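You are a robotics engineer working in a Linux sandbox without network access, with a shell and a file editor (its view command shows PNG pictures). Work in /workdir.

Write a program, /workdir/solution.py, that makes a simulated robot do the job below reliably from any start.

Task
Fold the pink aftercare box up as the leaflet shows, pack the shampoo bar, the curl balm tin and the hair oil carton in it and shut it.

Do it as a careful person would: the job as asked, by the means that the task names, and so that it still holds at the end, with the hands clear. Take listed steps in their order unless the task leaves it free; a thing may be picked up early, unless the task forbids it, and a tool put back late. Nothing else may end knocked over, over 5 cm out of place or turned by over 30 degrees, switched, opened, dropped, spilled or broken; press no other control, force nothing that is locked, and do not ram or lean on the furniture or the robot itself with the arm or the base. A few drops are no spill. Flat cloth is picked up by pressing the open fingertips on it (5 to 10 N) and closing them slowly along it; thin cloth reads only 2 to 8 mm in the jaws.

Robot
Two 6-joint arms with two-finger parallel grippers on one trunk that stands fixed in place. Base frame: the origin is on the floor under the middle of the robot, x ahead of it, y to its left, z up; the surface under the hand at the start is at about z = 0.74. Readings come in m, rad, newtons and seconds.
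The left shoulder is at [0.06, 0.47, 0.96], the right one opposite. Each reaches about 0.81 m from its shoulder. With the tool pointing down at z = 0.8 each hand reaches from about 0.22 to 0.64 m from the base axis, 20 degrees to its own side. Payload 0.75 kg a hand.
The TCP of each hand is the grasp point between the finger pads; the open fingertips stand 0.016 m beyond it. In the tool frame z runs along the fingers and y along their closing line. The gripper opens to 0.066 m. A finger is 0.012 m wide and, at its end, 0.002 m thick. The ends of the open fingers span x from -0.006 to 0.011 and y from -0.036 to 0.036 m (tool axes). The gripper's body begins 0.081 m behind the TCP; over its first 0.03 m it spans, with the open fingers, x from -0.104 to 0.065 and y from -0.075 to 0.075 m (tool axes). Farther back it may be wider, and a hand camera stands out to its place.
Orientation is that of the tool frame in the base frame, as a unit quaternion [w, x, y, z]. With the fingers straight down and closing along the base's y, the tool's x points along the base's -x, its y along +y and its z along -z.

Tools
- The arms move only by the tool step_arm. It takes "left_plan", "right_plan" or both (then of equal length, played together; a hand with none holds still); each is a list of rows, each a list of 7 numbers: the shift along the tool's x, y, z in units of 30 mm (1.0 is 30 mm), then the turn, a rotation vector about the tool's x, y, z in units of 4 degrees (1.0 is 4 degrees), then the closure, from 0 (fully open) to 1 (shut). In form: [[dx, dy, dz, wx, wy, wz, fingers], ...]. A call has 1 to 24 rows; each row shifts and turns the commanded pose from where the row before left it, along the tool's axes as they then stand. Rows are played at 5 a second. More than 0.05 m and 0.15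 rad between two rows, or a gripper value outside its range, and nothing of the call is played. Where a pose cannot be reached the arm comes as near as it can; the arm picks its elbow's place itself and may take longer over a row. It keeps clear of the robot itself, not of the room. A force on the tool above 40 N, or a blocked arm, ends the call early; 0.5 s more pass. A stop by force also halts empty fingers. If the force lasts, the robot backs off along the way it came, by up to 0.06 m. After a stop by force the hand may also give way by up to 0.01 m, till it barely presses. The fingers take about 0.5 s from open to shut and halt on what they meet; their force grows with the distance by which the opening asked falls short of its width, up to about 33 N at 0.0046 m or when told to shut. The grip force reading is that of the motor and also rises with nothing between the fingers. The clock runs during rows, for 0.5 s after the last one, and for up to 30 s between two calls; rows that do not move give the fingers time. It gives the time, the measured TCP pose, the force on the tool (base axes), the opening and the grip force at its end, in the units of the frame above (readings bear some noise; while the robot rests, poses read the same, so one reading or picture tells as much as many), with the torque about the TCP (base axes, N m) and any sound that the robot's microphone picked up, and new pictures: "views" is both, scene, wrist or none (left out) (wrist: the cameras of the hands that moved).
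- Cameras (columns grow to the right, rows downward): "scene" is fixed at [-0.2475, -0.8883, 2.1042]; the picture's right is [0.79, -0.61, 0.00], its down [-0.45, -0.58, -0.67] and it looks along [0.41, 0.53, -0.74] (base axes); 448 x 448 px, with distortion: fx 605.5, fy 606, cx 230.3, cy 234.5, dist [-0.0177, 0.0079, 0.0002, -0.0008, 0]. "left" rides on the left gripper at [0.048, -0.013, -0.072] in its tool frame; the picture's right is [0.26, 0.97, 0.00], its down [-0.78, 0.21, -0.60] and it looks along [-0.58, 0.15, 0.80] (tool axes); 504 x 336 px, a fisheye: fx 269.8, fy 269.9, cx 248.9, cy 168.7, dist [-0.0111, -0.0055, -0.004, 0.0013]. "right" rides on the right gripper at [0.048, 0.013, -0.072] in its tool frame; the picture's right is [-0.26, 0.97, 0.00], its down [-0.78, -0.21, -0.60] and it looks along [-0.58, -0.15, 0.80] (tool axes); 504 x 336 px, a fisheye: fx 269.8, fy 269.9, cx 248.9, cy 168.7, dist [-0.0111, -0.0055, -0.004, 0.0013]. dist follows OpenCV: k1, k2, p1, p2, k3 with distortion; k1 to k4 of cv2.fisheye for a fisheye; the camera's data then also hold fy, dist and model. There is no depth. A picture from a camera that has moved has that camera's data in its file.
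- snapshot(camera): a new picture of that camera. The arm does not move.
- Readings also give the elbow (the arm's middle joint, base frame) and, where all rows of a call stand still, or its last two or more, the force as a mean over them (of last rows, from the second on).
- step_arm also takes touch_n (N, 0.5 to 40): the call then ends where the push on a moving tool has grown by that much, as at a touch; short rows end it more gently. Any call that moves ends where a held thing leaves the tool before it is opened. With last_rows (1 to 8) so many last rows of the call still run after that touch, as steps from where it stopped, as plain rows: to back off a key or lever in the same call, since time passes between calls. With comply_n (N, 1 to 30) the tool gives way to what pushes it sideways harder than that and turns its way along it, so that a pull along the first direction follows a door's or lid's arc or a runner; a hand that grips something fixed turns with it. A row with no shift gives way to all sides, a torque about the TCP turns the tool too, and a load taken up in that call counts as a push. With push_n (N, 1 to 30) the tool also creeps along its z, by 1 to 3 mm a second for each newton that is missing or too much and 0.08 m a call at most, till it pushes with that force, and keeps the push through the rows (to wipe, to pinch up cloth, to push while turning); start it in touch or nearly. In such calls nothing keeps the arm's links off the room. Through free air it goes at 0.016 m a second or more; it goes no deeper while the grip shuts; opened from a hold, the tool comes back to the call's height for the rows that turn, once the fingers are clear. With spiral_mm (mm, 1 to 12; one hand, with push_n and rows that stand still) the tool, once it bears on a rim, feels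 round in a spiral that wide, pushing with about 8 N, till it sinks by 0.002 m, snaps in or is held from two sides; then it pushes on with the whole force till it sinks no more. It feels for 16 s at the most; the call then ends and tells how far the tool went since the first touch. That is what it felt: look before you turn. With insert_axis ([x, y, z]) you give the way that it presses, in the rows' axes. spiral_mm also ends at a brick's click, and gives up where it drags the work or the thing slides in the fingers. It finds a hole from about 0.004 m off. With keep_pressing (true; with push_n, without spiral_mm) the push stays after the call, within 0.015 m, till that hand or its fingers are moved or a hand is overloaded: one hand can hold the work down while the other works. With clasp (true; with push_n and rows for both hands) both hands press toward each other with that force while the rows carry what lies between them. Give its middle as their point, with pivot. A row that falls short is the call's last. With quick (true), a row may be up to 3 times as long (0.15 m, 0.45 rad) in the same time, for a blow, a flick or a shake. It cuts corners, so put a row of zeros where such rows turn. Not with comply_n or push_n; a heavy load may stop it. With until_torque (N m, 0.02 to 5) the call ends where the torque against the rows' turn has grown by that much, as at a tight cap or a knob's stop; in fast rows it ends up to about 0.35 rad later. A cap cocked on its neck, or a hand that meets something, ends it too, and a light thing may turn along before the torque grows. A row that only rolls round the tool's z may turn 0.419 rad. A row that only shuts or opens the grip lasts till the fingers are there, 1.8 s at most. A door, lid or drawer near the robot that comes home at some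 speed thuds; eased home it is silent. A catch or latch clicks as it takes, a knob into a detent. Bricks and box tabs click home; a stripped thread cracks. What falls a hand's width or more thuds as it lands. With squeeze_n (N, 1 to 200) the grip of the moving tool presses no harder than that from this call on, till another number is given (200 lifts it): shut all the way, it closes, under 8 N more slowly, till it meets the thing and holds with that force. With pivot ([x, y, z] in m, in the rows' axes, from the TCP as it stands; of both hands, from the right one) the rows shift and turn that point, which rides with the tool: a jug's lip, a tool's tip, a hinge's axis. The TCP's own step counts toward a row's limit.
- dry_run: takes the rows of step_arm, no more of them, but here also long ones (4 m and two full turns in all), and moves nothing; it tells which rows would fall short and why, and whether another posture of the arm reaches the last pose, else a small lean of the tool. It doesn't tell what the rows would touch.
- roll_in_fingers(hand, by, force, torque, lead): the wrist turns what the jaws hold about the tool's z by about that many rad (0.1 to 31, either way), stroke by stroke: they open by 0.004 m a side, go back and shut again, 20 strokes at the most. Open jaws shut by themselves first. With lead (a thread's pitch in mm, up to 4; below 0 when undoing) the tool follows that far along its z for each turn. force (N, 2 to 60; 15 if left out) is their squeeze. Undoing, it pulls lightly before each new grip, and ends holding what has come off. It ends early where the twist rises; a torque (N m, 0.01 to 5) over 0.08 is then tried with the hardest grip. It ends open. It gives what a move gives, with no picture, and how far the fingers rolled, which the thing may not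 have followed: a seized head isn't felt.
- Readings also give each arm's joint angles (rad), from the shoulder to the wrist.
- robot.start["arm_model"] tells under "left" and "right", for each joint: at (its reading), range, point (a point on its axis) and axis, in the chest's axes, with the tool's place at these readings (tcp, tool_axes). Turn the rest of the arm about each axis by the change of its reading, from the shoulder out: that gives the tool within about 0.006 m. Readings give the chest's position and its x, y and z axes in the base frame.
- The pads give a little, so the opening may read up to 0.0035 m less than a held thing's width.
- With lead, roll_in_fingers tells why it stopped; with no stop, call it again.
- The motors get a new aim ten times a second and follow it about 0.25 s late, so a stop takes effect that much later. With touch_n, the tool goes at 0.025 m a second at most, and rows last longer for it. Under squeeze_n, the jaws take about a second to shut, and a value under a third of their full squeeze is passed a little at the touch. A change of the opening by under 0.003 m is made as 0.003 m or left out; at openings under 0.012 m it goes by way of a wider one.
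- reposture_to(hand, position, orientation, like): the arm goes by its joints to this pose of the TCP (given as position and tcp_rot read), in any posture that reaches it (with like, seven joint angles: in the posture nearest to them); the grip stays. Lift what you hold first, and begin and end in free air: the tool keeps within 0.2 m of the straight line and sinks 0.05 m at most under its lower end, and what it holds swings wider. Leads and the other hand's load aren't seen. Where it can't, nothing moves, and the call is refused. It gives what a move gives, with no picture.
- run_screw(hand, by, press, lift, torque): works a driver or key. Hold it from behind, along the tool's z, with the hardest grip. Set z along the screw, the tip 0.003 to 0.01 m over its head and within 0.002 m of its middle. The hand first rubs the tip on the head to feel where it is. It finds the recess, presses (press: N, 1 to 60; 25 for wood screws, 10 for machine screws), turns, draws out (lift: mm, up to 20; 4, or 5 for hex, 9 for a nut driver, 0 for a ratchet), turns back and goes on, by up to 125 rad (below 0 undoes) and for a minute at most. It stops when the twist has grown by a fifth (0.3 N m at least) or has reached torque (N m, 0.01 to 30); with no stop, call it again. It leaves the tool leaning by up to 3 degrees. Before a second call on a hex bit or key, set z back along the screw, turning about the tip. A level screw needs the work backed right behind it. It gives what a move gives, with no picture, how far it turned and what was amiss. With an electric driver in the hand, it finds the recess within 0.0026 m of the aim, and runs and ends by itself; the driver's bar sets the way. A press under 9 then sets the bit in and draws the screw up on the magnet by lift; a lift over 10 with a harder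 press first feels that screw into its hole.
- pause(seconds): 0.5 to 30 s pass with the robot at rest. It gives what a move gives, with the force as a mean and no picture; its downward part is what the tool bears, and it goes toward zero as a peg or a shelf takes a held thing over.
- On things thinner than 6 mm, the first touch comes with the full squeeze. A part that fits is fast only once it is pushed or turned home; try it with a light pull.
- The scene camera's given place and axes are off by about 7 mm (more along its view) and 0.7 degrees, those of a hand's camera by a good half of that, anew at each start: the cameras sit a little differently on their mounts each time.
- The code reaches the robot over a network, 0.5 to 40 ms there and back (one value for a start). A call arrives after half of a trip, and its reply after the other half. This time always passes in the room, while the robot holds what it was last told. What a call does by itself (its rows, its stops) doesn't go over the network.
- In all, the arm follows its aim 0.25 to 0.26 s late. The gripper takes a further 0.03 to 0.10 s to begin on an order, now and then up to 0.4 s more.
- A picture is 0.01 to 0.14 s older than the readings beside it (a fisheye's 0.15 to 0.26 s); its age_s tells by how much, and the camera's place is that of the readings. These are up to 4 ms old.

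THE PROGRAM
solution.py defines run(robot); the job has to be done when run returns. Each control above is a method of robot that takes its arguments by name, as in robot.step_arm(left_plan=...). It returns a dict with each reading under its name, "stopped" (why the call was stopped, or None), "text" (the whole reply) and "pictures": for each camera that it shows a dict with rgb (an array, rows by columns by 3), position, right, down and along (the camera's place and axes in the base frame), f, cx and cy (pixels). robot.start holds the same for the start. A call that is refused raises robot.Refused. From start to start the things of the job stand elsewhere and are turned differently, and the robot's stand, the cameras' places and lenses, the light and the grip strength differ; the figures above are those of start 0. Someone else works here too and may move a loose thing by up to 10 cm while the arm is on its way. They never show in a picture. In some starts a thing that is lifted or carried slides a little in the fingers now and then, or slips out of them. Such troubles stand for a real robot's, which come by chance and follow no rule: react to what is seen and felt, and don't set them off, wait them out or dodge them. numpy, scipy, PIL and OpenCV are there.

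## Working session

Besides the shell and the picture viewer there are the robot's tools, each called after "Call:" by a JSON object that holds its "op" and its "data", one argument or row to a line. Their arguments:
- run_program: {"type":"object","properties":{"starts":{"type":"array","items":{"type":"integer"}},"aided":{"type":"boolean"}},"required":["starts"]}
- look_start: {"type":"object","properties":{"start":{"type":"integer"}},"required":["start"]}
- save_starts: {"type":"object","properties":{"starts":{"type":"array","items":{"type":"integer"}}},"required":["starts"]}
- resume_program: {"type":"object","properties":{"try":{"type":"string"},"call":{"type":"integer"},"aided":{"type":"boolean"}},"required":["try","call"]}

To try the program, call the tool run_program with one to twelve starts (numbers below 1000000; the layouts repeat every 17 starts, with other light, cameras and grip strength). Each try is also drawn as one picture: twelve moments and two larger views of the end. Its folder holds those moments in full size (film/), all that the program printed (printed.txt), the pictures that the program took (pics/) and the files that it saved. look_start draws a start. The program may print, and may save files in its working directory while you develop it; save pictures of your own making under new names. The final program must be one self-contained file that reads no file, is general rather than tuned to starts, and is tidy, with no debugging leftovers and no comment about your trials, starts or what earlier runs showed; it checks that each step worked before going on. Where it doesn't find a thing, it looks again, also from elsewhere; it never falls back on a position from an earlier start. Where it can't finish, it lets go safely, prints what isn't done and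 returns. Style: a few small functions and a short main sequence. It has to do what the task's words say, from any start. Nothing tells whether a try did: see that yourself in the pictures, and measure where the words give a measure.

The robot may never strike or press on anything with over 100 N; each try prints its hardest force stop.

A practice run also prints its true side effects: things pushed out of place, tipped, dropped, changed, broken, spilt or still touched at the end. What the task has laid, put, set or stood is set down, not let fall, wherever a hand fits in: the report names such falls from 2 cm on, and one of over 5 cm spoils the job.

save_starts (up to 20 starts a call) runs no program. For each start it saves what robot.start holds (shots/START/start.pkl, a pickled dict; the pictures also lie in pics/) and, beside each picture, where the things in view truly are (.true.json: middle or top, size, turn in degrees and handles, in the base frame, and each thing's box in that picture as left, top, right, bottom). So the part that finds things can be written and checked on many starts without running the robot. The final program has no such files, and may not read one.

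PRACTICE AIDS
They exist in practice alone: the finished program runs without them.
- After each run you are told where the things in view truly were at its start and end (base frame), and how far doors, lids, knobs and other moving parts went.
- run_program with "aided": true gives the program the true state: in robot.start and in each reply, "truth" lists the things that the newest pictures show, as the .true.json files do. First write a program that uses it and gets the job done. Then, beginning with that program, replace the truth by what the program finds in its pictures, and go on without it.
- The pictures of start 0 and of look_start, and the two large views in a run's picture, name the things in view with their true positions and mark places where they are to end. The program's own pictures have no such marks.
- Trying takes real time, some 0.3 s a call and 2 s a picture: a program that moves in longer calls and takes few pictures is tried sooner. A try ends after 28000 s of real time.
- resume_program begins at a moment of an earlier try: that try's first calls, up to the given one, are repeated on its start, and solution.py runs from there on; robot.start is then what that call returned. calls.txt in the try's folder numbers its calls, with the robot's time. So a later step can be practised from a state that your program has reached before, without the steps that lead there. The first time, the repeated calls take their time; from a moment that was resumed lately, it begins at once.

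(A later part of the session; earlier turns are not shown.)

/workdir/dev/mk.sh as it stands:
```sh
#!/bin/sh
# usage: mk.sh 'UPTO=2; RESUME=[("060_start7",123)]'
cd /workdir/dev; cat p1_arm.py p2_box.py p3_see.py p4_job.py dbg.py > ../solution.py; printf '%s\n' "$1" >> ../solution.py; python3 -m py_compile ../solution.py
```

```bash
cd /workdir/dev; sed -n 421,1000p p4_job.py; cat dbg.py
```

```text
    for newtons in (12, 20, 28):
        if not job.latched():
            arm.follow([(arm.aim, 0)], (0, 0, -newtons), wait=3)
            log("press", arm)
    arm.go([over(-70.5, 62), over(-70.5, 80), over(10, 90)], 0.025)


def roll_home(job):
    """Curl the inner wall over the ears with the right hand and pinch it at its foot, so that the tabs find their slots."""
    near_tray(job)
    arm, F = job.right, job.box.crease("front wall")

    def goal(point, tilt, width):
        return across(F, *point, tilt, width, -50, 1), width * MM

    anchor_base(job)
    job.travel(arm, *goal((115, 90), -22, 30))
    arm.go([goal((90, 64), -22, 40)], 0.015)
    arm.trim()
    for point, tilt, width, push in CURL:
        arm.go([goal(point, tilt, width)], 0.005, push=F[:3, :3] @ [push[0], 0, push[1]])
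        log("curl %d %d" % point, arm)
    arm.follow([(arm.solve(goal((-8.4, 5), 0, 10)[0], arm.aim)[0], 0)], (0, 0, -2), wait=7, squeeze_n=30)
    log("pinch", arm)
    arm.grip(0.014, wait=1)
    arm.grip(0, 7, wait=6)
    log("eased", arm)
    press_ridge(job)
    arm.go([goal((-20, 8), 0, 28), goal((-58, 20), 0, 66), goal((-58, 80), 0, 66)], 0.01, squeeze_n=200)
    log("off", arm)
    job.box.fold.update(zip(FRONT, (90, 80, 100)))
    job.box.fold.update({"right side": 89, "left side": 89, "right front ear": 90, "left front ear": 90})
    job.park(arm)


def near_tray(job):
    """Bring the box, its front now off the table, nearer to the right arm."""
    bring(job, 0.372, max(0.075, job.first_y - 0.125))


def fold_front(job):
    fold, job.focus = job.box.fold, -30
    job.attempt("lifting the front's edge", lambda: sum(fold[name] for name in FRONT) > 8, lambda: lift_front(job), FRONT[1:], 5)
    job.fold("front wall", 20, raise_front, FRONT[1:])
    job.attempt("rolling the front wall in", lambda: job.latched() and fold["front wall"] > 83, lambda: roll_home(job), FRONT[:1])


TOP = "back wall", "lid", "right lid wing", "left lid wing", "lid flap"


def hold_front(job):
    arm = job.right
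    if not arm.push.any():
        near_tray(job)
        job.park(job.left)
        job.alight(arm, across(job.box.crease("front wall"), -3.4, 22, 0, 0, -30, 1), 36 * MM, heights=(40,))
        arm.grip(0, 18, wait=5)
        arm.follow([(arm.aim, 0)], (0, 0, -6), wait=2)
        log("holds", arm)


def raise_back(job, name):
    """Tilt the box by its front wall, get a finger under the lid's end and swing the back wall up."""
    hold_front(job)
    arm, F, base = job.left, job.box.crease(name), job.box.panel("base")
    held, edge = job.right.tip(job.right.aim), apply(base, [0, -78 * MM, 0])
    end = 233 if job.box.fold["lid flap"] < 30 else 192

    def tilt(angle):
        R = rotv(np.radians(angle) * base[:3, 0])
        job.right.go([(frame(R, edge - R @ edge) @ held, 0)], 0.01, push=job.right.push)

    def under_lid(wall, bend=0):
        return behind(F, wall_point(wall, 49) + wall_point(wall + bend, end - 69), 66, 0, 1)

    tilt(8)
    job.alight(arm, *behind(F, (end + 12, 1.5), 66, 0, 1))
    arm.go([behind(F, (end - 19, 1), 66, 0, 1)], 0.008)
    log("under", arm)
    arm.go([under_lid(8)], 0.01)
    tilt(0)
    arm.go([under_lid(wall) for wall in (25, 45, 65, 80, 90)] + [under_lid(90, 15)], 0.02)
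    log("raised", arm)
    arm.go([under_lid(wall) for wall in (90, 75, 60, 45, 30)], 0.025)
    arm.go([(backed(under_lid(30)[0], 0.08), OPEN)], 0.02)
    job.box.fold[name] = 36


def turn_pinched(arm, pose, first, peak, last, squeeze):
    """Pinch a flap, turn it to a peak, ease it back and draw off."""
    arm.grip(0, squeeze, wait=6)
    log("pinched", arm)
    arm.go([(pose(a), 0) for a in np.linspace(first, peak, 10)[1:]], 0.024, wait=6)
    log("turned", arm)
    arm.go([(pose(a, True), 0) for a in np.linspace(peak, last + 3, 5)[1:]], 0.024)
    off = pose(last, True)
    arm.go([(off, 0.016), (backed(off, 0.005), 0.02), (backed(off, 0.06), 0.03)], 0.015, squeeze_n=200)


def pinch_wing(job, name):
    """Take a wing from beyond the raised lid's end and turn it past square."""
    hold_front(job)
    F, up, first = job.box.crease(name), -1 if "right" in name else 1, job.box.fold[name]

    def pose(angle, _=False):
        R = ry(-angle) @ rx(90 * up) @ ry(22 * np.clip((angle - 30) / 90, 0, 1)) @ rz(180) @ DOWN
        return F @ frame(R, ry(-angle) @ [33 * MM, -up * 38 * MM, 0])

    job.close_in(job.left, pose(first), 40 * MM)
    turn_pinched(job.left, pose, first, 152, 82, 24)
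    job.box.fold[name] = 82


def pinch_tuck(job, name):
    """Take the tuck by its edge and turn it over while the lid is laid back. It must stay springy to hold the lid."""
    hold_front(job)
    fold, first = job.box.fold, job.box.fold[name]

    def pose(angle, laid=False):
        share = 0 if laid else min(1, 1.6 * (136 - angle) / (136 - first))
        F = job.box.crease(name, {key: share * fold[key] for key in TOP[:2]})
        return across(F, *wall_point(angle, 18), angle - 90)

    job.close_in(job.left, pose(first), 40 * MM)
    turn_pinched(job.left, pose, first, 136, 74, 20)
    fold.update({name: 72, "back wall": 3, "lid": 0})


def set_wing(job, name):
    hold_front(job)
    F, way = job.box.crease(name, {"back wall": 0, "lid": 0}), 1 if "right" in name else -1
    with Lever(job, F, 41.4, job.box.fold[name], way, 10 * way, farthest=44) as lever:
        lever.flatten(35, (38, 26, 0.38 * lever.inside))
    job.box.fold.update({name: 91, "back wall": 3})


def fold_lid(job):
    job.focus = 170
    job.fold("back wall", 25, raise_back, TOP[1:])
    for wing in TOP[2:4]:
        job.fold(wing, 62, pinch_wing, TOP[:2])
    job.fold("lid flap", 60, pinch_tuck, TOP[:2])
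    for wing in TOP[2:4]:
        job.fold(wing, 86.5, set_wing, TOP[:2])
    job.fold("back wall", 25, raise_back, TOP[1:2])
    job.release()
    job.look()


def seek(job, name):
    """Look for one of the goods where it is expected, then all over the right hand's part of the table."""
    arm, expected = job.right, job.spots.get(name)
    places = [(*expected[:2], 0.27)] if expected is not None else []
    places += [(0.43, job.box.y - 0.3, 0.38), (job.box.x, job.box.y - 0.05, 0.3), (0.5, job.box.y - 0.17, 0.34), (0.4, -0.4, 0.38)]
    for x, y, distance in places:
        dx, dy = [x, y] - arm.points[0][:2]
        view = job.picture(arm, np.array([x, y, TRAY]), np.degrees(np.arctan2(dy, dx)), 0, 0, distance)
        if abs(y - job.box.y) < 0.08:
            refine([view], job.box, [], (12, 6, 3))
            log_glance(view)
        spot = find_good(view, name, (x, y), 0.65 * distance)
        if spot is not None:
            job.spots[name] = spot
            return spot
    raise Mishap("finding the " + name)


def carry_path(job, pick, put):
    """Poses that keep a good low over the table and lift it just over the box's wall."""
    poses = [blend(pick, put, s) for s in np.linspace(0, 1, 9)]
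    return [raised(T, np.interp(np.hypot(T[0, 3] - job.box.x, T[1, 3] - job.box.y), (0.17, 0.21), (0.064, 0.036))) for T in poses]


SLANTS = (0, 0), (0, 180), (14, 0), (14, 180), (25, 180), (26, 0), (36, 180)  # tilt, and roll that lifts the camera


def plan_grasp(job, name, spot):
    """Fingertip poses on a good where it lies and where it goes, tilted no more than the arm's reach asks."""
    _, tint, place, turn = GOODS[name]
    starts, ends = ((spot[2], spot[2] + 180), (turn, turn + 180)) if tint else (range(0, 360, 45), (80,))
    for leans in ((0,), (10, -10), (17, -17)):
        plans = []
        for lean, (tilt, roll), start, end in product(leans, SLANTS, starts, ends):
            R = pointing(0, tilt, roll)
            pick = frame(rz(start) @ rx(lean) @ R, [*spot[:2], TRAY + 0.009])
            put = job.on_box((*place, CARD + 9), rz(end) @ R)
            run = job.right.posture([put, *carry_path(job, pick, put)[::-2], pick, raised(pick, 0.09)], 0.1)
            if run is not None:
                plans.append((tilt + 10 * gap(pick, put)[1] + 200 * max(0, 0.9 - run[:, 2].min()), pick, put))
        if plans:
            return min(plans, key=lambda plan: plan[0])[1:]
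    raise OutOfReach("the right hand does not reach the " + name)


def pick_up(job, name, spot, pick):
    """Take a last look from just above a good, then grip it."""
    arm, (size, tint) = job.right, GOODS[name][:2]
    width = min(OPEN, (size[1] + 24) * MM)
    job.travel(arm, backed(pick, 0.065) @ frame(np.eye(3), [0.02, 0, 0]), OPEN, wait=2, views="wrist")
    seen = find_good(View(arm, spot), name, spot, 0.09)
    log_good(name, spot, seen)
    if seen is None or np.linalg.norm(seen[:2] - spot[:2]) > 0.015:
        raise Mishap("it is no longer where it was")
    pick = frame(rz((seen[2] - spot[2] + 90) % 180 - 90) @ pick[:3, :3], [*seen[:2], pick[2, 3]])
    for height in (0.03, 0.018):
        arm.go([(raised(pick, height), width)], 0.015)
        arm.trim()
    arm.go([(pick, width)], 0.005)
    log("at", arm)
    arm.grip(0, 7, wait=9)
    log("gripped", arm)
    if abs(arm.opening / MM - size[1]) > 10:
        raise Mishap("it is not between the fingers")
    arm.carrying = True
    return pick


def put_in(job, name, spot):
    arm = job.right
    pick, put = plan_grasp(job, name, spot)
    path = carry_path(job, pick_up(job, name, spot, pick), put)
    arm.go([(path[0], 0)], 0.01)
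    job.spots[name] = put[:3, 3]
    arm.go([(T, 0) for T in path[1:]], 0.02)
    for height in (0.055, 0.028):
        arm.trim()
        arm.go([(raised(put, height), 0)], 0.012)
    arm.trim()
    arm.go([(put, 0)], 0.006, push=(0, 0, -2), wait=2)
    log("put", arm)
    width, arm.carrying = min(OPEN, arm.opening + 0.008), False
    arm.grip(width)
    arm.go([(raised(put, 0.02), width), (raised(put, 0.08), width)], 0.012)


def pack(job):
    for name, (_, _, place, _) in GOODS.items():
        for tries_left in range(5, -1, -1):
            spot = seek(job, name)
            log_good(name, spot, spot)
            if np.linalg.norm(spot[:2] - job.on_box((*place, 0))[:2, 3]) < 0.016:
                break
            if not tries_left:
                raise Mishap("packing the " + name)
            try:
                put_in(job, name, spot)
            except Mishap as trouble:
                print("packing the", name, "-", trouble)
                job.release()
    job.park(job.right)
    job.look()


SHUT = (  # back wall, lid, distance of the fingertip from the lid's crease, jaw opening
    (50, 0, 123, 66), (70, 0, 121, 66), (90, 0, 116, 66), (90, 15, 110, 66), (90, 30, 105, 66), (90, 44, 100, 58),
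    (90, 53, 98, 40))


def lower_lid(job):
    """Swing the lid over with the left hand, steer the tuck inside the front wall with the right, and press it home."""
    arm, right, F, R = job.left, job.right, job.box.crease("back wall"), pointing(90, 38, -90)

    def on_lid(wall, bend, along, width):
        return behind(F, wall_point(wall, 49.2) + wall_point(wall + bend, along, 1.5), width, 12, 1)

    def on_tuck(bend, angle, off=1.5):
        u, w = wall_point(90, 49.2) + wall_point(90 + bend, 142.9) + wall_point(90 + bend + angle, 28, off)
        return job.on_box((-16, u + 72.6, w - 1.6), R), 0

    first, tuck = on_lid(job.box.fold["back wall"] - 6, 0, 123, 66), job.box.fold["lid flap"]
    job.hold_down(right, (-16, -73, 54), R, 7)
    job.travel(arm, backed(first[0], 0.08), OPEN)
    arm.go([first] + [on_lid(*pose) for pose in SHUT], 0.02)
    log("over", arm)
    right.go([(job.on_box((-16, y, z), R), 0) for y, z in ((-82, 64), (-96, 100), (-88, 128))], 0.02)
    right.go([on_tuck(52, tuck, 10), on_tuck(52, tuck), on_tuck(52, 88)], 0.008)
    right.go([on_tuck(52, 108)], 0.006, push=2.2 * F[:3, 0])
    log("pushed", right)
    for bends in (range(54, 63, 2), range(64, 71, 2), range(72, 77, 2)):
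        together((arm, [on_lid(90, b + 2, 98, 40 - (b - 53) * 0.7) for b in bends]),
                 (right, [on_tuck(b, 108 + (b - 52) * 0.35) for b in bends]))
        log("both", arm)
        log("both", right)
        if arm.force[2] > 12:
            raise Mishap("the tuck stands on the front wall")
    arm.go([on_lid(90, 82, 98, 24)], 0.006)
    right.go([(backed(right.tip(right.aim), distance), 0) for distance in (0.01, 0.06)], 0.02)
    home = on_lid(90, 90, 98, 24)
    arm.go([home], 0.006)
    arm.press(8)
    log("pressed", arm)
    arm.go([(raised(home[0], 0.012), home[1])], 0.002)
    job.box.fold.update(zip(TOP, (88, 92, 90, 90, 90)))
    let_go(arm)
    job.park(right)


def shut(job):
    fold, job.focus = job.box.fold, 30
    job.attempt("shutting the lid", lambda: fold["back wall"] > 83 and fold["back wall"] + fold["lid"] > 175,
                lambda: lower_lid(job), TOP)


STEPS = get_ready, fold_sides, fold_ears, fold_front, fold_lid, pack, shut


def run(robot):
    job = Job(robot)
    try:
        for step in STEPS:
            step(job)
    except (Mishap, robot.Refused) as trouble:
        print("Not done:", trouble)
    with suppress(Mishap, robot.Refused):
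        job.release()
        job.park(job.left)

import pickle,os,time,builtins,traceback
np.set_printoptions(precision=3, suppress=True, linewidth=200)
FAKE=os.environ.get('FAKE'); VERB=0; RESUME=None
LOG=open('log.txt','w'); J=None; LOOKS=[]; STATES={}; TRUE={}; LAST={}; T0=time.time()
SHORT={n:''.join(w[0] for w in n.split())+(n.split()[-1][1] if n in('lid','left side','right side') else '') for n in HINGES}
def say(*a): builtins.print(*a,file=LOG,flush=True)
def print(*a): builtins.print(*a); say(J.robot.n,'PRINT',*a)
def tr(r): return {t['name'][19:] if t['name'].startswith('pink') else t['name']:t for t in r.get('truth',[])}
def ang(r):
    T=tr(r); o=[]
    if '' in T: t=T['']; o.append('(%d %d %d y%.0f t%.0f)'%(*np.round((np.array(t['centre'])-[0,0,.741])/MM),t['yaw'],t['tilt']))
    return ' '.join(o+['%s:%.0f'%(SHORT[n],T[n]['now']) for n in HINGES if n in T and abs(T[n]['now']-LAST.get(n,0))>1.5 and not LAST.update({n:T[n]['now']})])
def log(tag,a,level=0):
    B=np.linalg.inv(J.box.panel('base')); T=B@a.tip(); A=B@a.tip(a.aim)
    say(' '*(2+level)+str(J.robot.n),a.name[0],tag,'%d,%d,%d'%tuple((T[:3,3]/MM).round()),'e%.0f,%.0f,%.0f'%tuple((T-A)[:3,3]/MM),'w',round(a.opening/MM,1),'g',a.reply[a.name+'_gripper_force'],'F%.0f,%.0f,%.0f'%tuple(B[:3,:3]@a.force),ang(a.reply))
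def log_score(score,r,c):
    s=score.copy(); s[max(r-20,0):r+20,max(c-20,0):c+20]=0; say('   ring %.2f %.2f'%(score.max(),s.max()))
def log_good(name,spot,seen):
    t=TRUE.get(name); b=TRUE.get(''); o=''
    if seen is not None:
        p=apply(np.linalg.inv(J.box.panel('base')),[*seen[:2],0])[:2]/MM; o='box frame %d %d %d'%(*p,(seen[2]-J.box.yaw)%180)
        if t and b: o+=' true %d %d z%d %d tilt %d'%(*(rz(-b['yaw'])@(np.array(t['centre'])-b['centre'])/MM),(t['yaw']-b['yaw'])%180,t['tilt'])
    say(J.robot.n,'GOOD',name,o)
def log_glance(view):
    if FAKE: return
    keep('glance',[view],after=state(J.box)); sc,most=agreement([view],J.box,PIECES); b=TRUE.get(''); o=''
    if b and J.gauge is not None: o='err %.0f %.0f %.1f'%tuple(np.array([(J.box.x-b['centre'][0])/MM,(J.box.y-b['centre'][1])/MM,J.box.yaw-b['yaw']])-J.gauge)
    say(' ',J.robot.n,view.arm.name[0],'glance %.2f of %d'%(sc/max(most,1),most),o)
class Count:
    def __init__(s,r,n): s.r=r; s.n=n; s.start=r.start; s.Refused=r.Refused; s.peak=0; s.t=0
    def __getattr__(s,k):
        def f(**kw):
            s.n+=1; r=getattr(s.r,k)(**kw); s.t=r['time_s']; TRUE.update(tr(r))
            s.peak=max(s.peak,*[np.linalg.norm(r[h+'_ft_force']) for h in ('left','right')])
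            if r.get('stopped'): say(s.n,'STOP',r['stopped'][:110])
            for key in r:
                if not key.startswith(('stop','text','time','left','right','chest','truth','pictures','arm_model')) and r[key]: say(s.n,'KEY',key,r[key])
            return r
        return f
def pack_view(v): return dict(hand=v.arm.name,errors=v.arm.errors,mount=v.arm.mount,q=v.q,opening=v.opening,centre=v.centre,picture={**v.picture,'rgb':cv2.imencode('.png',v.picture['rgb'])[1]})
def keep(kind,views,**more):
    with open('looks.pkl','ab') as f: pickle.dump(dict(kind=kind,n=J.robot.n,views=[pack_view(v) for v in views],truth=dict(TRUE),**more),f)
def state(b): return b.x,b.y,b.yaw,dict(b.fold)
def checkpoint():
    STATES[J.robot.n]=pickle.dumps(dict(box=state(J.box),rest=(J.focus,J.first_y,J.spots,J.stage,J.gauge),arms=[{k:v for k,v in a.__dict__.items() if k not in('robot','reply')} for a in (J.left,J.right)]))
    pickle.dump(STATES,open('states.pkl','wb'))
_view=View.__init__
def _v(s,arm,centre):
    s.picture,s.centre=arm.reply['pictures'].get(arm.name),centre
    if not FAKE: _view(s,arm,centre)
View.__init__=_v
_fit=fit_box
def fit_box(views,box,names):
    before=state(box); t=time.time(); q=1 if FAKE else _fit(views,box,names); o=''
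    if not FAKE: keep('box',views,before=before,after=state(box),names=list(names))
    if '' in TRUE and not FAKE:
        b=TRUE['']; d=np.array([(box.x-b['centre'][0])/MM,(box.y-b['centre'][1])/MM,box.yaw-b['yaw']])
        if J.gauge is None: J.gauge=d
        o='err %.0f %.0f %.1f'%tuple(d-J.gauge)
    say(J.robot.n,'LOOK t%d q%.2f (%d %d %.0f)'%(J.robot.t,q,box.x/MM,box.y/MM,box.yaw),o,*['%s:%.0f'%(SHORT[n],box.fold[n])+('[%.0f]'%TRUE[n]['now'] if n in TRUE and abs(TRUE[n]['now']-box.fold[n])>2.5 and not FAKE else '') for n in HINGES if abs(box.fold[n]-before[3][n])>2.5 or n in names and len(names)<7 or n in TRUE and abs(TRUE[n]['now']-box.fold[n])>2.5 and not FAKE],'peak %.0f'%J.robot.peak); J.robot.peak=0
    checkpoint(); return q
_cal=calibrate
def calibrate(arm,box,pairs,spread):
    if FAKE: return 0
    e=_cal(arm,box,pairs,spread); keep('cal',[v for v,_ in pairs],after=state(box))
    say(J.robot.n,'CAL',arm.name,len(pairs),round(e,2),np.degrees(arm.offset).round(1),(arm.errors[6:12]/MM).round(1),np.degrees(arm.errors[12:]).round(1),'(%d %d %.0f)'%(box.x/MM,box.y/MM,box.yaw)); return e
_good=find_good
def find_good(view,name,centre,half):
    if FAKE: return J.spots[name]*[1,1,0] if np.size(J.spots.get(name))==3 and abs(J.spots[name][2]-.75)<.05 else np.array([*TRUE[name]['centre'][:2],TRUE[name]['yaw']])
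    keep('good',[view],name=name,centre=centre,half=half,after=state(J.box)); return _good(view,name,centre,half)
if FAKE:
    def refine(*a): pass
    def pair_roughly(view,box): box.x,box.y,box.yaw=*TRUE['']['centre'][:2],TRUE['']['yaw']; return True
_job=Job.__init__
def _j(s,robot):
    global J; J=s; n=0; s.robot=Count(robot,0); s.gauge=None; s.stage=0; TRUE.update(tr(robot.start))
    if RESUME and robot.start['time_s']>1:
        d,n=[(d,n) for d,n in RESUME if abs(float([l for l in open('/workdir/runs/%s/calls.txt'%d) if l.split()[0].rstrip('.:')==str(n)][0].split()[1].rstrip('s:'))-robot.start['time_s'])<900][0] if len(RESUME)>1 else RESUME[0]
        S=pickle.loads(pickle.load(open('/workdir/runs/%s/states.pkl'%d,'rb'))[n]); s.robot.n=n
        s.left,s.right=Arm.__new__(Arm),Arm.__new__(Arm)
        for a,D in zip((s.left,s.right),S['arms']): a.clicks=0; a.__dict__.update(D); a.robot=s.robot; a.correct(a.errors); a.read(robot.start)
        s.box=Box(*S['box'][:3]); s.box.fold=S['box'][3]; s.focus,s.first_y,s.spots,s.stage,s.gauge=S['rest']
    else: _job(s,s.robot)
Job.__init__=_j
def staged(i,f):
    def g(job):
        if i<job.stage or i>UPTO: return
        job.stage=i; checkpoint(); say(job.robot.n,'STAGE',f.__name__,'t%d real %d'%(job.robot.t,time.time()-T0))
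        try: f(job)
        except Exception as e:
            if not isinstance(e,Mishap): say(traceback.format_exc())
            raise
    return g
UPTO=9
STEPS=[staged(i,f) for i,f in enumerate(STEPS)]
```

```bash
cd /workdir/dev; ./mk.sh ''
```

```text
(no output)
```

Call:
{"op": "run_program", "data": {
  "starts": [3,9,14,16],
  "aided": true
}}

```text
start 3: the program ran to its end; ended at 102 s after 76 calls; force stops 0; side effects: none; picture: runs/065_start3/film.png
truly, at the start (base frame, m): pink aftercare box middle [0.437, -0.007, 0.741], turned -6.0 degrees; shampoo bar middle [0.496, -0.285, 0.754], turned 124.0 degrees; pink aftercare box inside top [0.437, -0.006, 0.743], turned -6.0 degrees; curl balm tin middle [0.428, -0.325, 0.754], turned 112.0 degrees; hair oil carton middle [0.365, -0.361, 0.754], turned 117.0 degrees; pink aftercare box left side middle [0.331, 0.004, 0.741], turned to -0.0 degrees (shut 90.0, open 0.0); pink aftercare box left front ear middle [0.321, -0.098, 0.741], turned to -0.0 degrees (shut 90.0, open 0.0); pink aftercare box left back ear middle [0.342, 0.104, 0.741], turned to 0.0 degrees (shut 90.0, open 0.0); pink aftercare box front wall middle [0.427, -0.108, 0.741], turned to -0.0 degrees (shut 90.0, open 0.0); pink aftercare box back wall middle [0.448, 0.093, 0.741], turned to -0.0 degrees (shut 90.0, open 0.0); pink aftercare box wall top middle [0.424, -0.136, 0.741], turned to -0.0 degrees (shut 90.0, open 0.0); pink aftercare box inner wall middle [0.421, -0.163, 0.741], turned to 0.0 degrees (shut 90.0, open 0.0); goods tray middle [0.431, -0.323, 0.745], turned 120.0 degrees; pink aftercare box left lid wing middle [0.363, 0.202, 0.741], turned to 0.0 degrees (shut 90.0, open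 0.0); pink aftercare box right side middle [0.543, -0.018, 0.741], turned to -0.0 degrees (shut 90.0, open 0.0); pink aftercare box lid middle [0.458, 0.189, 0.741], turned to 0.0 degrees (shut 90.0, open 0.0)
truly, at the end (base frame, m): pink aftercare box middle [0.383, 0.158, 0.741], turned -9.0 degrees; shampoo bar middle [0.496, -0.285, 0.754], turned 124.0 degrees; pink aftercare box inside top [0.383, 0.16, 0.743], turned -9.0 degrees; curl balm tin middle [0.428, -0.325, 0.754], turned 112.0 degrees; hair oil carton middle [0.365, -0.361, 0.754], turned 117.0 degrees; goods tray middle [0.431, -0.323, 0.745], turned 120.0 degrees; pink aftercare box lid flap middle [0.428, 0.443, 0.741], turned to 0.0 degrees (shut 90.0, open 0.0); pink aftercare box lid middle [0.414, 0.353, 0.741], turned to -0.0 degrees (shut 90.0, open 0.0); pink aftercare box left lid wing middle [0.319, 0.371, 0.742], turned to 0.0 degrees (shut 90.0, open 0.0); pink aftercare box right lid wing middle [0.509, 0.341, 0.742], turned to 0.0 degrees (shut 90.0, open 0.0); pink aftercare box back wall middle [0.399, 0.258, 0.742], turned to 0.0 degrees (shut 90.0, open 0.0); pink aftercare box left back ear middle [0.294, 0.274, 0.742], turned to 0.0 degrees (shut 90.0, open 0.0); pink aftercare box right back ear middle [0.503, 0.241, 0.742], turned to 0.0 degrees (shut 90.0, open 0.0); pink aftercare box left side middle [0.278, 0.175, 0.742], turned to 0.0 degrees (shut 90.0, open 0.0); pink aftercare box right side middle [0.488, 0.142, 0.742], turned to 0.0 degrees (shut 90.0, open 0.0); pink aftercare box front wall middle [0.367, 0.058, 0.742], turned to 0.0 degrees (shut 90.0, open 0.0)
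truly, parts that move: pink aftercare box left side turns from 90 (shut) to 0 (open) degrees: -0 at the start, -0 to -0 on the way, 0 at the end; pink aftercare box left front ear turns from 90 (shut) to 0 (open) degrees: -0 at the start, -0 to -0 on the way, 0 at the end; pink aftercare box left back ear turns from 90 (shut) to 0 (open) degrees: 0 at the start, 0 to 0 on the way, 0 at the end; pink aftercare box front wall turns from 90 (shut) to 0 (open) degrees: -0 at the start, -0 to -0 on the way, 0 at the end; pink aftercare box back wall turns from 90 (shut) to 0 (open) degrees: -0 at the start, -0 to -0 on the way, 0 at the end; pink aftercare box wall top turns from 90 (shut) to 0 (open) degrees: -0 at the start, -0 to -0 on the way, 0 at the end; pink aftercare box inner wall turns from 90 (shut) to 0 (open) degrees: 0 at the start, 0 to 0 on the way, 0 at the end; pink aftercare box left lid wing turns from 90 (shut) to 0 (open) degrees: 0 at the start, 0 to 0 on the way, 0 at the end
Not done: sliding the box into reach

start 9: the program ran to its end; ended at 113 s after 83 calls; force stops 0; side effects: none; picture: runs/065_start9/film.png
truly, at the start (base frame, m): pink aftercare box middle [0.495, 0.214, 0.741], turned -8.0 degrees; shampoo bar middle [0.447, -0.106, 0.754], turned -70.0 degrees; pink aftercare box inside top [0.495, 0.216, 0.743], turned -8.0 degrees; curl balm tin middle [0.522, -0.085, 0.754], turned -82.0 degrees; hair oil carton middle [0.592, -0.066, 0.754], turned -77.0 degrees; pink aftercare box left side middle [0.39, 0.229, 0.741], turned to -0.0 degrees (shut 90.0, open 0.0); pink aftercare box left back ear middle [0.405, 0.329, 0.741], turned to 0.0 degrees (shut 90.0, open 0.0); pink aftercare box left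 front ear middle [0.376, 0.128, 0.741], turned to -0.0 degrees (shut 90.0, open 0.0); pink aftercare box back wall middle [0.51, 0.314, 0.741], turned to -0.0 degrees (shut 90.0, open 0.0); pink aftercare box front wall middle [0.481, 0.114, 0.741], turned to -0.0 degrees (shut 90.0, open 0.0); pink aftercare box wall top middle [0.477, 0.086, 0.741], turned to -0.0 degrees (shut 90.0, open 0.0); pink aftercare box left lid wing middle [0.429, 0.426, 0.741], turned to 0.0 degrees (shut 90.0, open 0.0); goods tray middle [0.519, -0.086, 0.745], turned -74.0 degrees; pink aftercare box inner wall middle [0.473, 0.059, 0.741], turned to 0.0 degrees (shut 90.0, open 0.0); pink aftercare box lid middle [0.524, 0.409, 0.741], turned to 0.0 degrees (shut 90.0, open 0.0); pink aftercare box right side middle [0.6, 0.199, 0.741], turned to -0.0 degrees (shut 90.0, open 0.0)
truly, at the end (base frame, m): pink aftercare box middle [0.377, 0.217, 0.742], turned -10.0 degrees; shampoo bar middle [0.447, -0.106, 0.754], turned -70.0 degrees; pink aftercare box inside top [0.377, 0.219, 0.743], turned -10.0 degrees; curl balm tin middle [0.522, -0.085, 0.754], turned -82.0 degrees; hair oil carton middle [0.592, -0.066, 0.754], turned -77.0 degrees; pink aftercare box lid flap middle [0.429, 0.501, 0.741], turned to 0.0 degrees (shut 90.0, open 0.0); pink aftercare box lid middle [0.413, 0.411, 0.742], turned to -0.0 degrees (shut 90.0, open 0.0); pink aftercare box left lid wing middle [0.319, 0.431, 0.742], turned to 0.0 degrees (shut 90.0, open 0.0); pink aftercare box right lid wing middle [0.507, 0.397, 0.742], turned to 0.0 degrees (shut 90.0, open 0.0); pink aftercare box back wall middle [0.395, 0.317, 0.742], turned to 0.0 degrees (shut 90.0, open 0.0); pink aftercare box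 left back ear middle [0.291, 0.335, 0.742], turned to 0.1 degrees (shut 90.0, open 0.0); pink aftercare box right back ear middle [0.499, 0.297, 0.742], turned to 0.0 degrees (shut 90.0, open 0.0); pink aftercare box left side middle [0.273, 0.236, 0.742], turned to 0.0 degrees (shut 90.0, open 0.0); pink aftercare box right side middle [0.481, 0.198, 0.742], turned to 0.0 degrees (shut 90.0, open 0.0); goods tray middle [0.519, -0.086, 0.745], turned -74.0 degrees; pink aftercare box front wall middle [0.359, 0.117, 0.742], turned to 0.0 degrees (shut 90.0, open 0.0)
truly, parts that move: pink aftercare box left side turns from 90 (shut) to 0 (open) degrees: -0 at the start, -0 to -0 on the way, 0 at the end; pink aftercare box left back ear turns from 90 (shut) to 0 (open) degrees: 0 at the start, 0 to 0.1 on the way, 0.1 at the end; pink aftercare box left front ear turns from 90 (shut) to 0 (open) degrees: -0 at the start, -0 to -0 on the way, 0 at the end; pink aftercare box back wall turns from 90 (shut) to 0 (open) degrees: -0 at the start, -0 to -0 on the way, 0 at the end; pink aftercare box front wall turns from 90 (shut) to 0 (open) degrees: -0 at the start, -0 to -0 on the way, 0 at the end; pink aftercare box wall top turns from 90 (shut) to 0 (open) degrees: -0 at the start, -0 to -0 on the way, 0 at the end; pink aftercare box left lid wing turns from 90 (shut) to 0 (open) degrees: 0 at the start, 0 to 0 on the way, 0 at the end; pink aftercare box inner wall turns from 90 (shut) to 0 (open) degrees: 0 at the start, 0 to 0 on the way, 0 at the end
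Not done: sliding the box into reach

start 14: the program ran to its end; ended at 113 s after 84 calls; force stops 0; side effects: none; picture: runs/065_start14/film.png
truly, at the start (base frame, m): pink aftercare box middle [0.381, 0.161, 0.741], turned 21.0 degrees; shampoo bar middle [0.423, -0.138, 0.754], turned 163.0 degrees; pink aftercare box inside top [0.381, 0.162, 0.743], turned 21.0 degrees; curl balm tin middle [0.395, -0.211, 0.754], turned 151.0 degrees; hair oil carton middle [0.369, -0.279, 0.754], turned 156.0 degrees; pink aftercare box left side middle [0.282, 0.122, 0.741], turned to -0.0 degrees (shut 90.0, open 0.0); pink aftercare box left front ear middle [0.32, 0.027, 0.741], turned to -0.0 degrees (shut 90.0, open 0.0); pink aftercare box front wall middle [0.418, 0.066, 0.741], turned to -0.0 degrees (shut 90.0, open 0.0); pink aftercare box wall top middle [0.428, 0.04, 0.741], turned to -0.0 degrees (shut 90.0, open 0.0); pink aftercare box inner wall middle [0.438, 0.015, 0.741], turned to 0.0 degrees (shut 90.0, open 0.0); goods tray middle [0.396, -0.208, 0.745], turned 159.0 degrees; pink aftercare box left back ear middle [0.246, 0.216, 0.741], turned to 0.0 degrees (shut 90.0, open 0.0); pink aftercare box back wall middle [0.345, 0.255, 0.741], turned to -0.0 degrees (shut 90.0, open 0.0); pink aftercare box right side middle [0.48, 0.199, 0.741], turned to -0.0 degrees (shut 90.0, open 0.0); pink aftercare box right front ear middle [0.517, 0.104, 0.741], turned to -0.0 degrees (shut 90.0, open 0.0); pink aftercare box right back ear middle [0.443, 0.293, 0.741], turned to 0.0 degrees (shut 90.0, open 0.0)
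truly, at the end (base frame, m): pink aftercare box middle [0.393, 0.168, 0.742], turned 15.0 degrees; shampoo bar middle [0.423, -0.138, 0.754], turned 163.0 degrees; pink aftercare box inside top [0.393, 0.17, 0.743], turned 15.0 degrees; curl balm tin middle [0.395, -0.211, 0.754], turned 151.0 degrees; hair oil carton middle [0.369, -0.279, 0.754], turned 156.0 degrees; pink aftercare box lid flap middle [0.321, 0.448, 0.741], turned to 0.0 degrees (shut 90.0, open 0.0); pink aftercare box lid middle [0.343, 0.359, 0.741], turned to 0.0 degrees (shut 90.0, open 0.0); pink aftercare box left lid wing middle [0.25, 0.338, 0.742], turned to 0.0 degrees (shut 90.0, open 0.0); pink aftercare box right lid wing middle [0.435, 0.386, 0.742], turned to 0.0 degrees (shut 90.0, open 0.0); pink aftercare box back wall middle [0.368, 0.267, 0.742], turned to -0.0 degrees (shut 90.0, open 0.0); goods tray middle [0.396, -0.208, 0.745], turned 159.0 degrees; pink aftercare box left back ear middle [0.265, 0.239, 0.742], turned to 0.0 degrees (shut 90.0, open 0.0); pink aftercare box right back ear middle [0.47, 0.293, 0.742], turned to 0.0 degrees (shut 90.0, open 0.0); pink aftercare box left side middle [0.29, 0.142, 0.742], turned to 0.0 degrees (shut 90.0, open 0.0); pink aftercare box right side middle [0.496, 0.195, 0.742], turned to 0.0 degrees (shut 90.0, open 0.0); pink aftercare box front wall middle [0.418, 0.07, 0.742], turned to 0.0 degrees (shut 90.0, open 0.0)
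truly, parts that move: pink aftercare box left side turns from 90 (shut) to 0 (open) degrees: -0 at the start, -0 to -0 on the way, 0 at the end; pink aftercare box left front ear turns from 90 (shut) to 0 (open) degrees: -0 at the start, -0 to -0 on the way, 0 at the end; pink aftercare box front wall turns from 90 (shut) to 0 (open) degrees: -0 at the start, -0 to -0 on the way, 0 at the end; pink aftercare box wall top turns from 90 (shut) to 0 (open) degrees: -0 at the start, -0 to -0 on the way, 0 at the end; pink aftercare box inner wall turns from 90 (shut) to 0 (open) degrees: 0 at the start, 0 to 0 on the way, 0 at the end; pink aftercare box left back ear turns from 90 (shut) to 0 (open) degrees: 0 at the start, 0 to 0 on the way, 0 at the end; pink aftercare box back wall turns from 90 (shut) to 0 (open) degrees: -0 at the start, -0 to -0 on the way, -0 at the end; pink aftercare box right side turns from 90 (shut) to 0 (open) degrees: -0 at the start, -0 to -0 on the way, 0 at the end
Not done: sliding the box into reach

start 16: the program ran to its end; ended at 698 s after 419 calls; force stops 0; side effects: none; picture: runs/065_start16/film.png
truly, at the start (base frame, m): pink aftercare box middle [0.406, 0.212, 0.741], turned -2.0 degrees; shampoo bar middle [0.45, -0.126, 0.754], turned 93.0 degrees; pink aftercare box inside top [0.406, 0.214, 0.743], turned -2.0 degrees; curl balm tin middle [0.372, -0.125, 0.754], turned 81.0 degrees; hair oil carton middle [0.299, -0.124, 0.754], turned 86.0 degrees; pink aftercare box back wall middle [0.408, 0.313, 0.741], turned to -0.0 degrees (shut 90.0, open 0.0); pink aftercare box left side middle [0.299, 0.215, 0.741], turned to -0.0 degrees (shut 90.0, open 0.0); pink aftercare box left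 back ear middle [0.303, 0.315, 0.741], turned to 0.0 degrees (shut 90.0, open 0.0); pink aftercare box front wall middle [0.403, 0.111, 0.741], turned to -0.0 degrees (shut 90.0, open 0.0); pink aftercare box right side middle [0.512, 0.209, 0.741], turned to -0.0 degrees (shut 90.0, open 0.0); pink aftercare box left front ear middle [0.297, 0.112, 0.741], turned to -0.0 degrees (shut 90.0, open 0.0); pink aftercare box right back ear middle [0.514, 0.31, 0.741], turned to 0.0 degrees (shut 90.0, open 0.0); pink aftercare box wall top middle [0.402, 0.083, 0.741], turned to -0.0 degrees (shut 90.0, open 0.0); pink aftercare box lid middle [0.411, 0.409, 0.741], turned to 0.0 degrees (shut 90.0, open 0.0); pink aftercare box inner wall middle [0.401, 0.055, 0.741], turned to 0.0 degrees (shut 90.0, open 0.0); pink aftercare box right front ear middle [0.509, 0.106, 0.741], turned to -0.0 degrees (shut 90.0, open 0.0)
truly, at the end (base frame, m): pink aftercare box middle [0.385, 0.221, 0.742], turned -4.0 degrees; shampoo bar middle [0.45, -0.126, 0.754], turned 93.0 degrees; pink aftercare box inside top [0.385, 0.223, 0.743], turned -4.0 degrees; curl balm tin middle [0.372, -0.125, 0.754], turned 81.0 degrees; hair oil carton middle [0.299, -0.124, 0.754], turned 86.0 degrees; pink aftercare box lid flap middle [0.404, 0.509, 0.742], turned to 0.0 degrees (shut 90.0, open 0.0); pink aftercare box lid middle [0.398, 0.418, 0.742], turned to 0.0 degrees (shut 90.0, open 0.0); pink aftercare box left lid wing middle [0.303, 0.427, 0.742], turned to 0.0 degrees (shut 90.0, open 0.0); pink aftercare box right lid wing middle [0.494, 0.415, 0.742], turned to 0.3 degrees (shut 90.0, open 0.0); pink aftercare box left back ear middle [0.332, 0.298, 0.77], turned to 90.3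 degrees (shut 90.0, open 0.0); pink aftercare box back wall middle [0.392, 0.322, 0.742], turned to -0.0 degrees (shut 90.0, open 0.0); pink aftercare box right back ear middle [0.453, 0.29, 0.774], turned to 90.3 degrees (shut 90.0, open 0.0); pink aftercare box left side middle [0.3, 0.227, 0.766], turned to 81.7 degrees (shut 90.0, open 0.0); goods tray middle [0.375, -0.125, 0.745], turned 89.0 degrees; pink aftercare box right side middle [0.475, 0.216, 0.765], turned to 71.2 degrees (shut 90.0, open 0.0); pink aftercare box left front ear middle [0.325, 0.151, 0.77], turned to 89.0 degrees (shut 90.0, open 0.0)
truly, parts that move: pink aftercare box back wall turns from 90 (shut) to 0 (open) degrees: -0 at the start, -1.4 to 3 on the way, -0 at the end; pink aftercare box left side turns from 90 (shut) to 0 (open) degrees: -0 at the start, -0 to 144.2 on the way, 81.7 at the end; pink aftercare box left back ear turns from 90 (shut) to 0 (open) degrees: 0 at the start, -17.1 to 163.7 on the way, 90.3 at the end; pink aftercare box front wall turns from 90 (shut) to 0 (open) degrees: -0 at the start, -4.6 to 2.4 on the way, 0.8 at the end; pink aftercare box right side turns from 90 (shut) to 0 (open) degrees: -0 at the start, -0 to 136.4 on the way, 71.2 at the end; pink aftercare box left front ear turns from 90 (shut) to 0 (open) degrees: -0 at the start, -16.8 to 162.1 on the way, 89 at the end; pink aftercare box right back ear turns from 90 (shut) to 0 (open) degrees: 0 at the start, -2.5 to 164 on the way, 90.3 at the end; pink aftercare box wall top turns from 90 (shut) to 0 (open) degrees: -0 at the start, -0.1 to 50.2 on the way, 22.9 at the end
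Not done: folding the front wall
```

```bash
cd /workdir/runs; for s in 3 9 14; do echo == $s; cat 065_start$s/log.txt | cut -c1-170; done; echo == 16; grep -v '^ ' 065_start16/log.txt | cut -c1-200
```

```text
== 3
0 STAGE get_ready t0 real 0
16 CAL left 4 0.27 [ 1.4  1.4 -1.  -6.5  0.4  0.9] [-0.6 -0.4 -0.7  2.3  2.9 -5.7] [-0.4 -0.3 -0.2] (440 0 -6)
  18 l glance 0.76 of 191 
  22 l slid -77,234,-2 e0,-7,-5 w 49.6 g 0.0 F4,-6,8 (385 133 0 y-9 t0)
  23 l slid -79,241,-2 e-1,-8,-5 w 50.0 g 0.1 F3,-6,8 (383 139 0 y-9 t0)
30 LOOK t45 q0.92 (384 149 -9) err 0 0 0.0 peak 13
  32 l glance 0.81 of 150 err 0 0 0.0
  36 l slid -5,32,-2 e-2,-9,-5 w 50.0 g 0.2 F5,-8,12 (382 147 0 y-9 t0)
  37 l slid -6,39,-2 e-5,-10,-5 w 50.4 g 0.3 F4,-7,11 (383 154 0 y-9 t0)
44 LOOK t62 q0.89 (384 165 -9) err 1 0 0.4 peak 15
  46 l glance 0.75 of 150 err 1 0 0.4
  50 l slid -3,24,-2 e-3,-1,-5 w 50.4 g 1.2 F1,-1,12 (382 158 0 y-9 t0)
  51 l slid -3,24,-2 e-6,-1,-5 w 50.4 g 1.0 F-0,-1,8 (382 158 0 y-9 t0)
  52 l slid -3,24,-2 e-8,-2,-5 w 49.2 g 0.2 F-7,1,9 (382 158 0 y-9 t0)
59 LOOK t81 q0.90 (385 165 -9) err 0 -0 0.4 peak 12
  61 l glance 0.85 of 149 err 0 -0 0.4
  65 l slid -1,24,-2 e-0,-1,-5 w 50.0 g 0.3 F2,-2,15 (383 158 0 y-9 t0)
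72 LOOK t97 q0.90 (385 165 -9) err 0 0 0.4 peak 15
72 PRINT Not done: sliding the box into reach
== 9
0 STAGE get_ready t0 real 0
16 CAL left 6 0.25 [-0.2  0.1 -0.1  0.9 -0.9 -0.1] [-0.   0.2 -0.1 -0.1  0.3 -0.8] [-0.  -0.3 -0.1] (499 213 -8)
  18 l glance 0.76 of 145 
  23 l slid -104,9,3 e9,6,-0 w 49.5 g 0.0 F8,-0,8 (403 213 1 y-10 t0)
  24 l slid -112,6,3 e10,8,-0 w 49.5 g 0.1 F8,0,9 (395 210 0 y-10 t0)
31 LOOK t47 q0.91 (396 211 -10) err 0 0 0.0 peak 18
  33 l glance 0.71 of 138 err 0 0 0.0
  39 l slid -5,24,3 e8,4,-0 w 49.5 g 0.1 F8,-2,8 (388 211 0 y-10 t0)
  40 l slid -12,23,3 e9,6,-0 w 49.5 g 0.1 F8,-0,6 (381 211 0 y-10 t0)
47 LOOK t68 q0.92 (384 210 -10) err 0 -1 -0.1 peak 15
  49 l glance 0.57 of 139 err 0 -1 -0.1
  54 l slid 0,20,3 e1,-3,-0 w 49.8 g 0.1 F2,-1,12 (379 211 0 y-10 t0)
  55 l slid 0,20,3 e2,-7,-0 w 50.2 g 0.0 F4,-4,11 (379 211 0 y-10 t0)
  56 l slid 0,21,3 e2,-9,-0 w 49.8 g 0.1 F7,-6,10 (379 212 0 y-10 t0)
63 LOOK t88 q0.93 (379 214 -10) err -1 -1 -0.2 peak 15
  65 l glance 0.71 of 141 err -1 -1 -0.2
  70 l slid 1,16,3 e-3,-4,-0 w 49.8 g 0.0 F-4,-1,10 (376 215 0 y-10 t0)
  71 l slid 1,17,3 e-6,-9,-0 w 49.8 g 0.0 F-6,-2,10 (376 215 0 y-10 t0)
  72 l slid 3,18,3 e-8,-12,-0 w 49.5 g 0.0 F-6,-3,13 (377 216 0 y-10 t0)
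79 LOOK t108 q0.90 (381 217 -11) err -1 -0 -0.2 peak 15
79 PRINT Not done: sliding the box into reach
== 14
0 STAGE get_ready t0 real 0
16 CAL left 6 0.23 [ 0.2  0.   0.1  0.  -1.3 -0.9] [-0.2  0.1  1.2 -5.3  7.5  5.4] [-0.5  0.1  0.1] (382 159 21)
  18 l glance 0.83 of 139 
  23 l slid 8,22,4 e-8,-5,1 w 49.3 g 0.1 F-6,3,7 (385 170 0 y20 t0)
  24 l slid 11,23,4 e-12,-9,1 w 49.3 g 0.1 F-6,0,10 (387 172 1 y19 t0)
  25 l slid 21,28,4 e-6,-7,1 w 50.0 g 0.1 F-1,-2,8 (390 177 0 y18 t0)
32 LOOK t46 q0.95 (389 176 17) err 0 0 0.0 peak 21
  34 l glance 0.94 of 138 err 0 0 0.0
  39 l slid 4,19,4 e2,6,1 w 49.3 g 0.1 F-4,8,13 (392 173 0 y17 t0)
  40 l slid 5,16,4 e4,8,1 w 49.7 g 0.1 F-2,10,11 (393 170 0 y16 t0)
  41 l slid 5,13,4 e7,7,1 w 49.7 g 0.1 F-1,9,11 (394 168 0 y16 t0)
48 LOOK t67 q0.96 (395 167 15) err -0 1 0.2 peak 19
  50 l glance 0.93 of 139 err -0 1 0.2
  56 l slid -1,17,4 e0,-7,1 w 50.0 g 0.2 F3,-7,6 (394 169 0 y16 t0)
  57 l slid -2,22,4 e-1,-9,1 w 50.0 g 0.0 F3,-8,7 (391 174 0 y15 t0)
64 LOOK t87 q0.96 (392 174 15) err -1 1 0.5 peak 20
  66 l glance 0.87 of 140 err -1 1 0.5
  72 l slid 2,20,4 e2,3,1 w 49.7 g 0.1 F-2,5,8 (392 171 0 y15 t0)
  73 l slid 2,18,4 e4,5,1 w 50.0 g 0.0 F-3,9,6 (393 169 0 y15 t0)
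80 LOOK t108 q0.95 (395 167 14) err -1 1 -0.1 peak 19
80 PRINT Not done: sliding the box into reach
== 16
0 STAGE get_ready t0 real 0
16 CAL left 6 0.28 [ 0.1  0.3 -0.  -1.2  0.7 -0.6] [-0.  -0.2  1.1 -1.1  1.3  1.2] [-0.3  0.   0. ] (402 213 -1)
32 LOOK t47 q0.90 (387 212 -2) err 0 0 0.0 peak 19
46 CAL right 6 0.25 [ 0.4 -0.1 -0.  -0.7  2.4 -2. ] [ 8.1  1.8 -1.5  0.9  0.5  4.6] [-0.7 -0.  -0.1] (387 212 -2)
48 STAGE fold_sides t71 real 52
92 LOOK t154 q0.92 (377 217 -2) err -1 1 -0.2 rsi:40 peak 32
112 LOOK t185 q0.80 (373 219 -2) err -0 -0 0.6 rsi:108[71] rbe:-4[-1] peak 26
128 LOOK t206 q0.87 (387 214 -1) err -1 0 0.0 rsi:70 peak 21
175 LOOK t288 q0.75 (391 214 -2) err 0 0 0.2 lsi:42 peak 35
195 LOOK t319 q0.68 (392 213 -2) err -0 -1 -0.1 rsi:116[71] lsi:69 rfe:8[-1] rbe:-3 peak 26
217 LOOK t351 q0.73 (402 212 -1) err 0 0 -0.3 rsi:108[70] lsi:82 rfe:4[-1] lfe:-3 lbe:-4 peak 26
217 STAGE fold_ears t351 real 311
233 LOOK t373 q0.73 (390 213 -1) err 1 -0 0.5 rsi:117[70] rfe:12[-1] peak 19
253 LOOK t413 q0.60 (388 216 -0) err 1 -0 0.6 rsi:128[71] rfe:83[1] peak 12
266 LOOK t443 q0.69 (387 216 -1) err 0 1 0.4 rsi:70 rfe:2 rbe:90 lf:126[-0] peak 10
288 LOOK t483 q0.75 (391 216 -2) err -0 0 0.5 lfe:90 lf:0 peak 10
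302 LOOK t515 q0.73 (391 216 -2) err -0 0 0.6 lbe:90 peak 10
305 STAGE fold_front t521 real 483
331 LOOK t570 q0.71 (390 217 -3) err 0 -0 -0.2 lfe:92[89] wt:12[8] iw:0[10] peak 33
359 LOOK t610 q0.75 (387 219 -3) err -0 -0 0.6 lfe:92[89] fw:0 wt:19[22] iw:7[10] peak 19
387 LOOK t650 q0.66 (384 221 -3) err -0 0 0.7 rsi:105[71] rfe:3 fw:0 wt:21 iw:9 peak 18
415 LOOK t691 q0.69 (382 222 -3) err -0 1 0.5 rsi:70 fw:0 wt:18[23] iw:14[11] peak 19
415 PRINT Not done: folding the front wall
```

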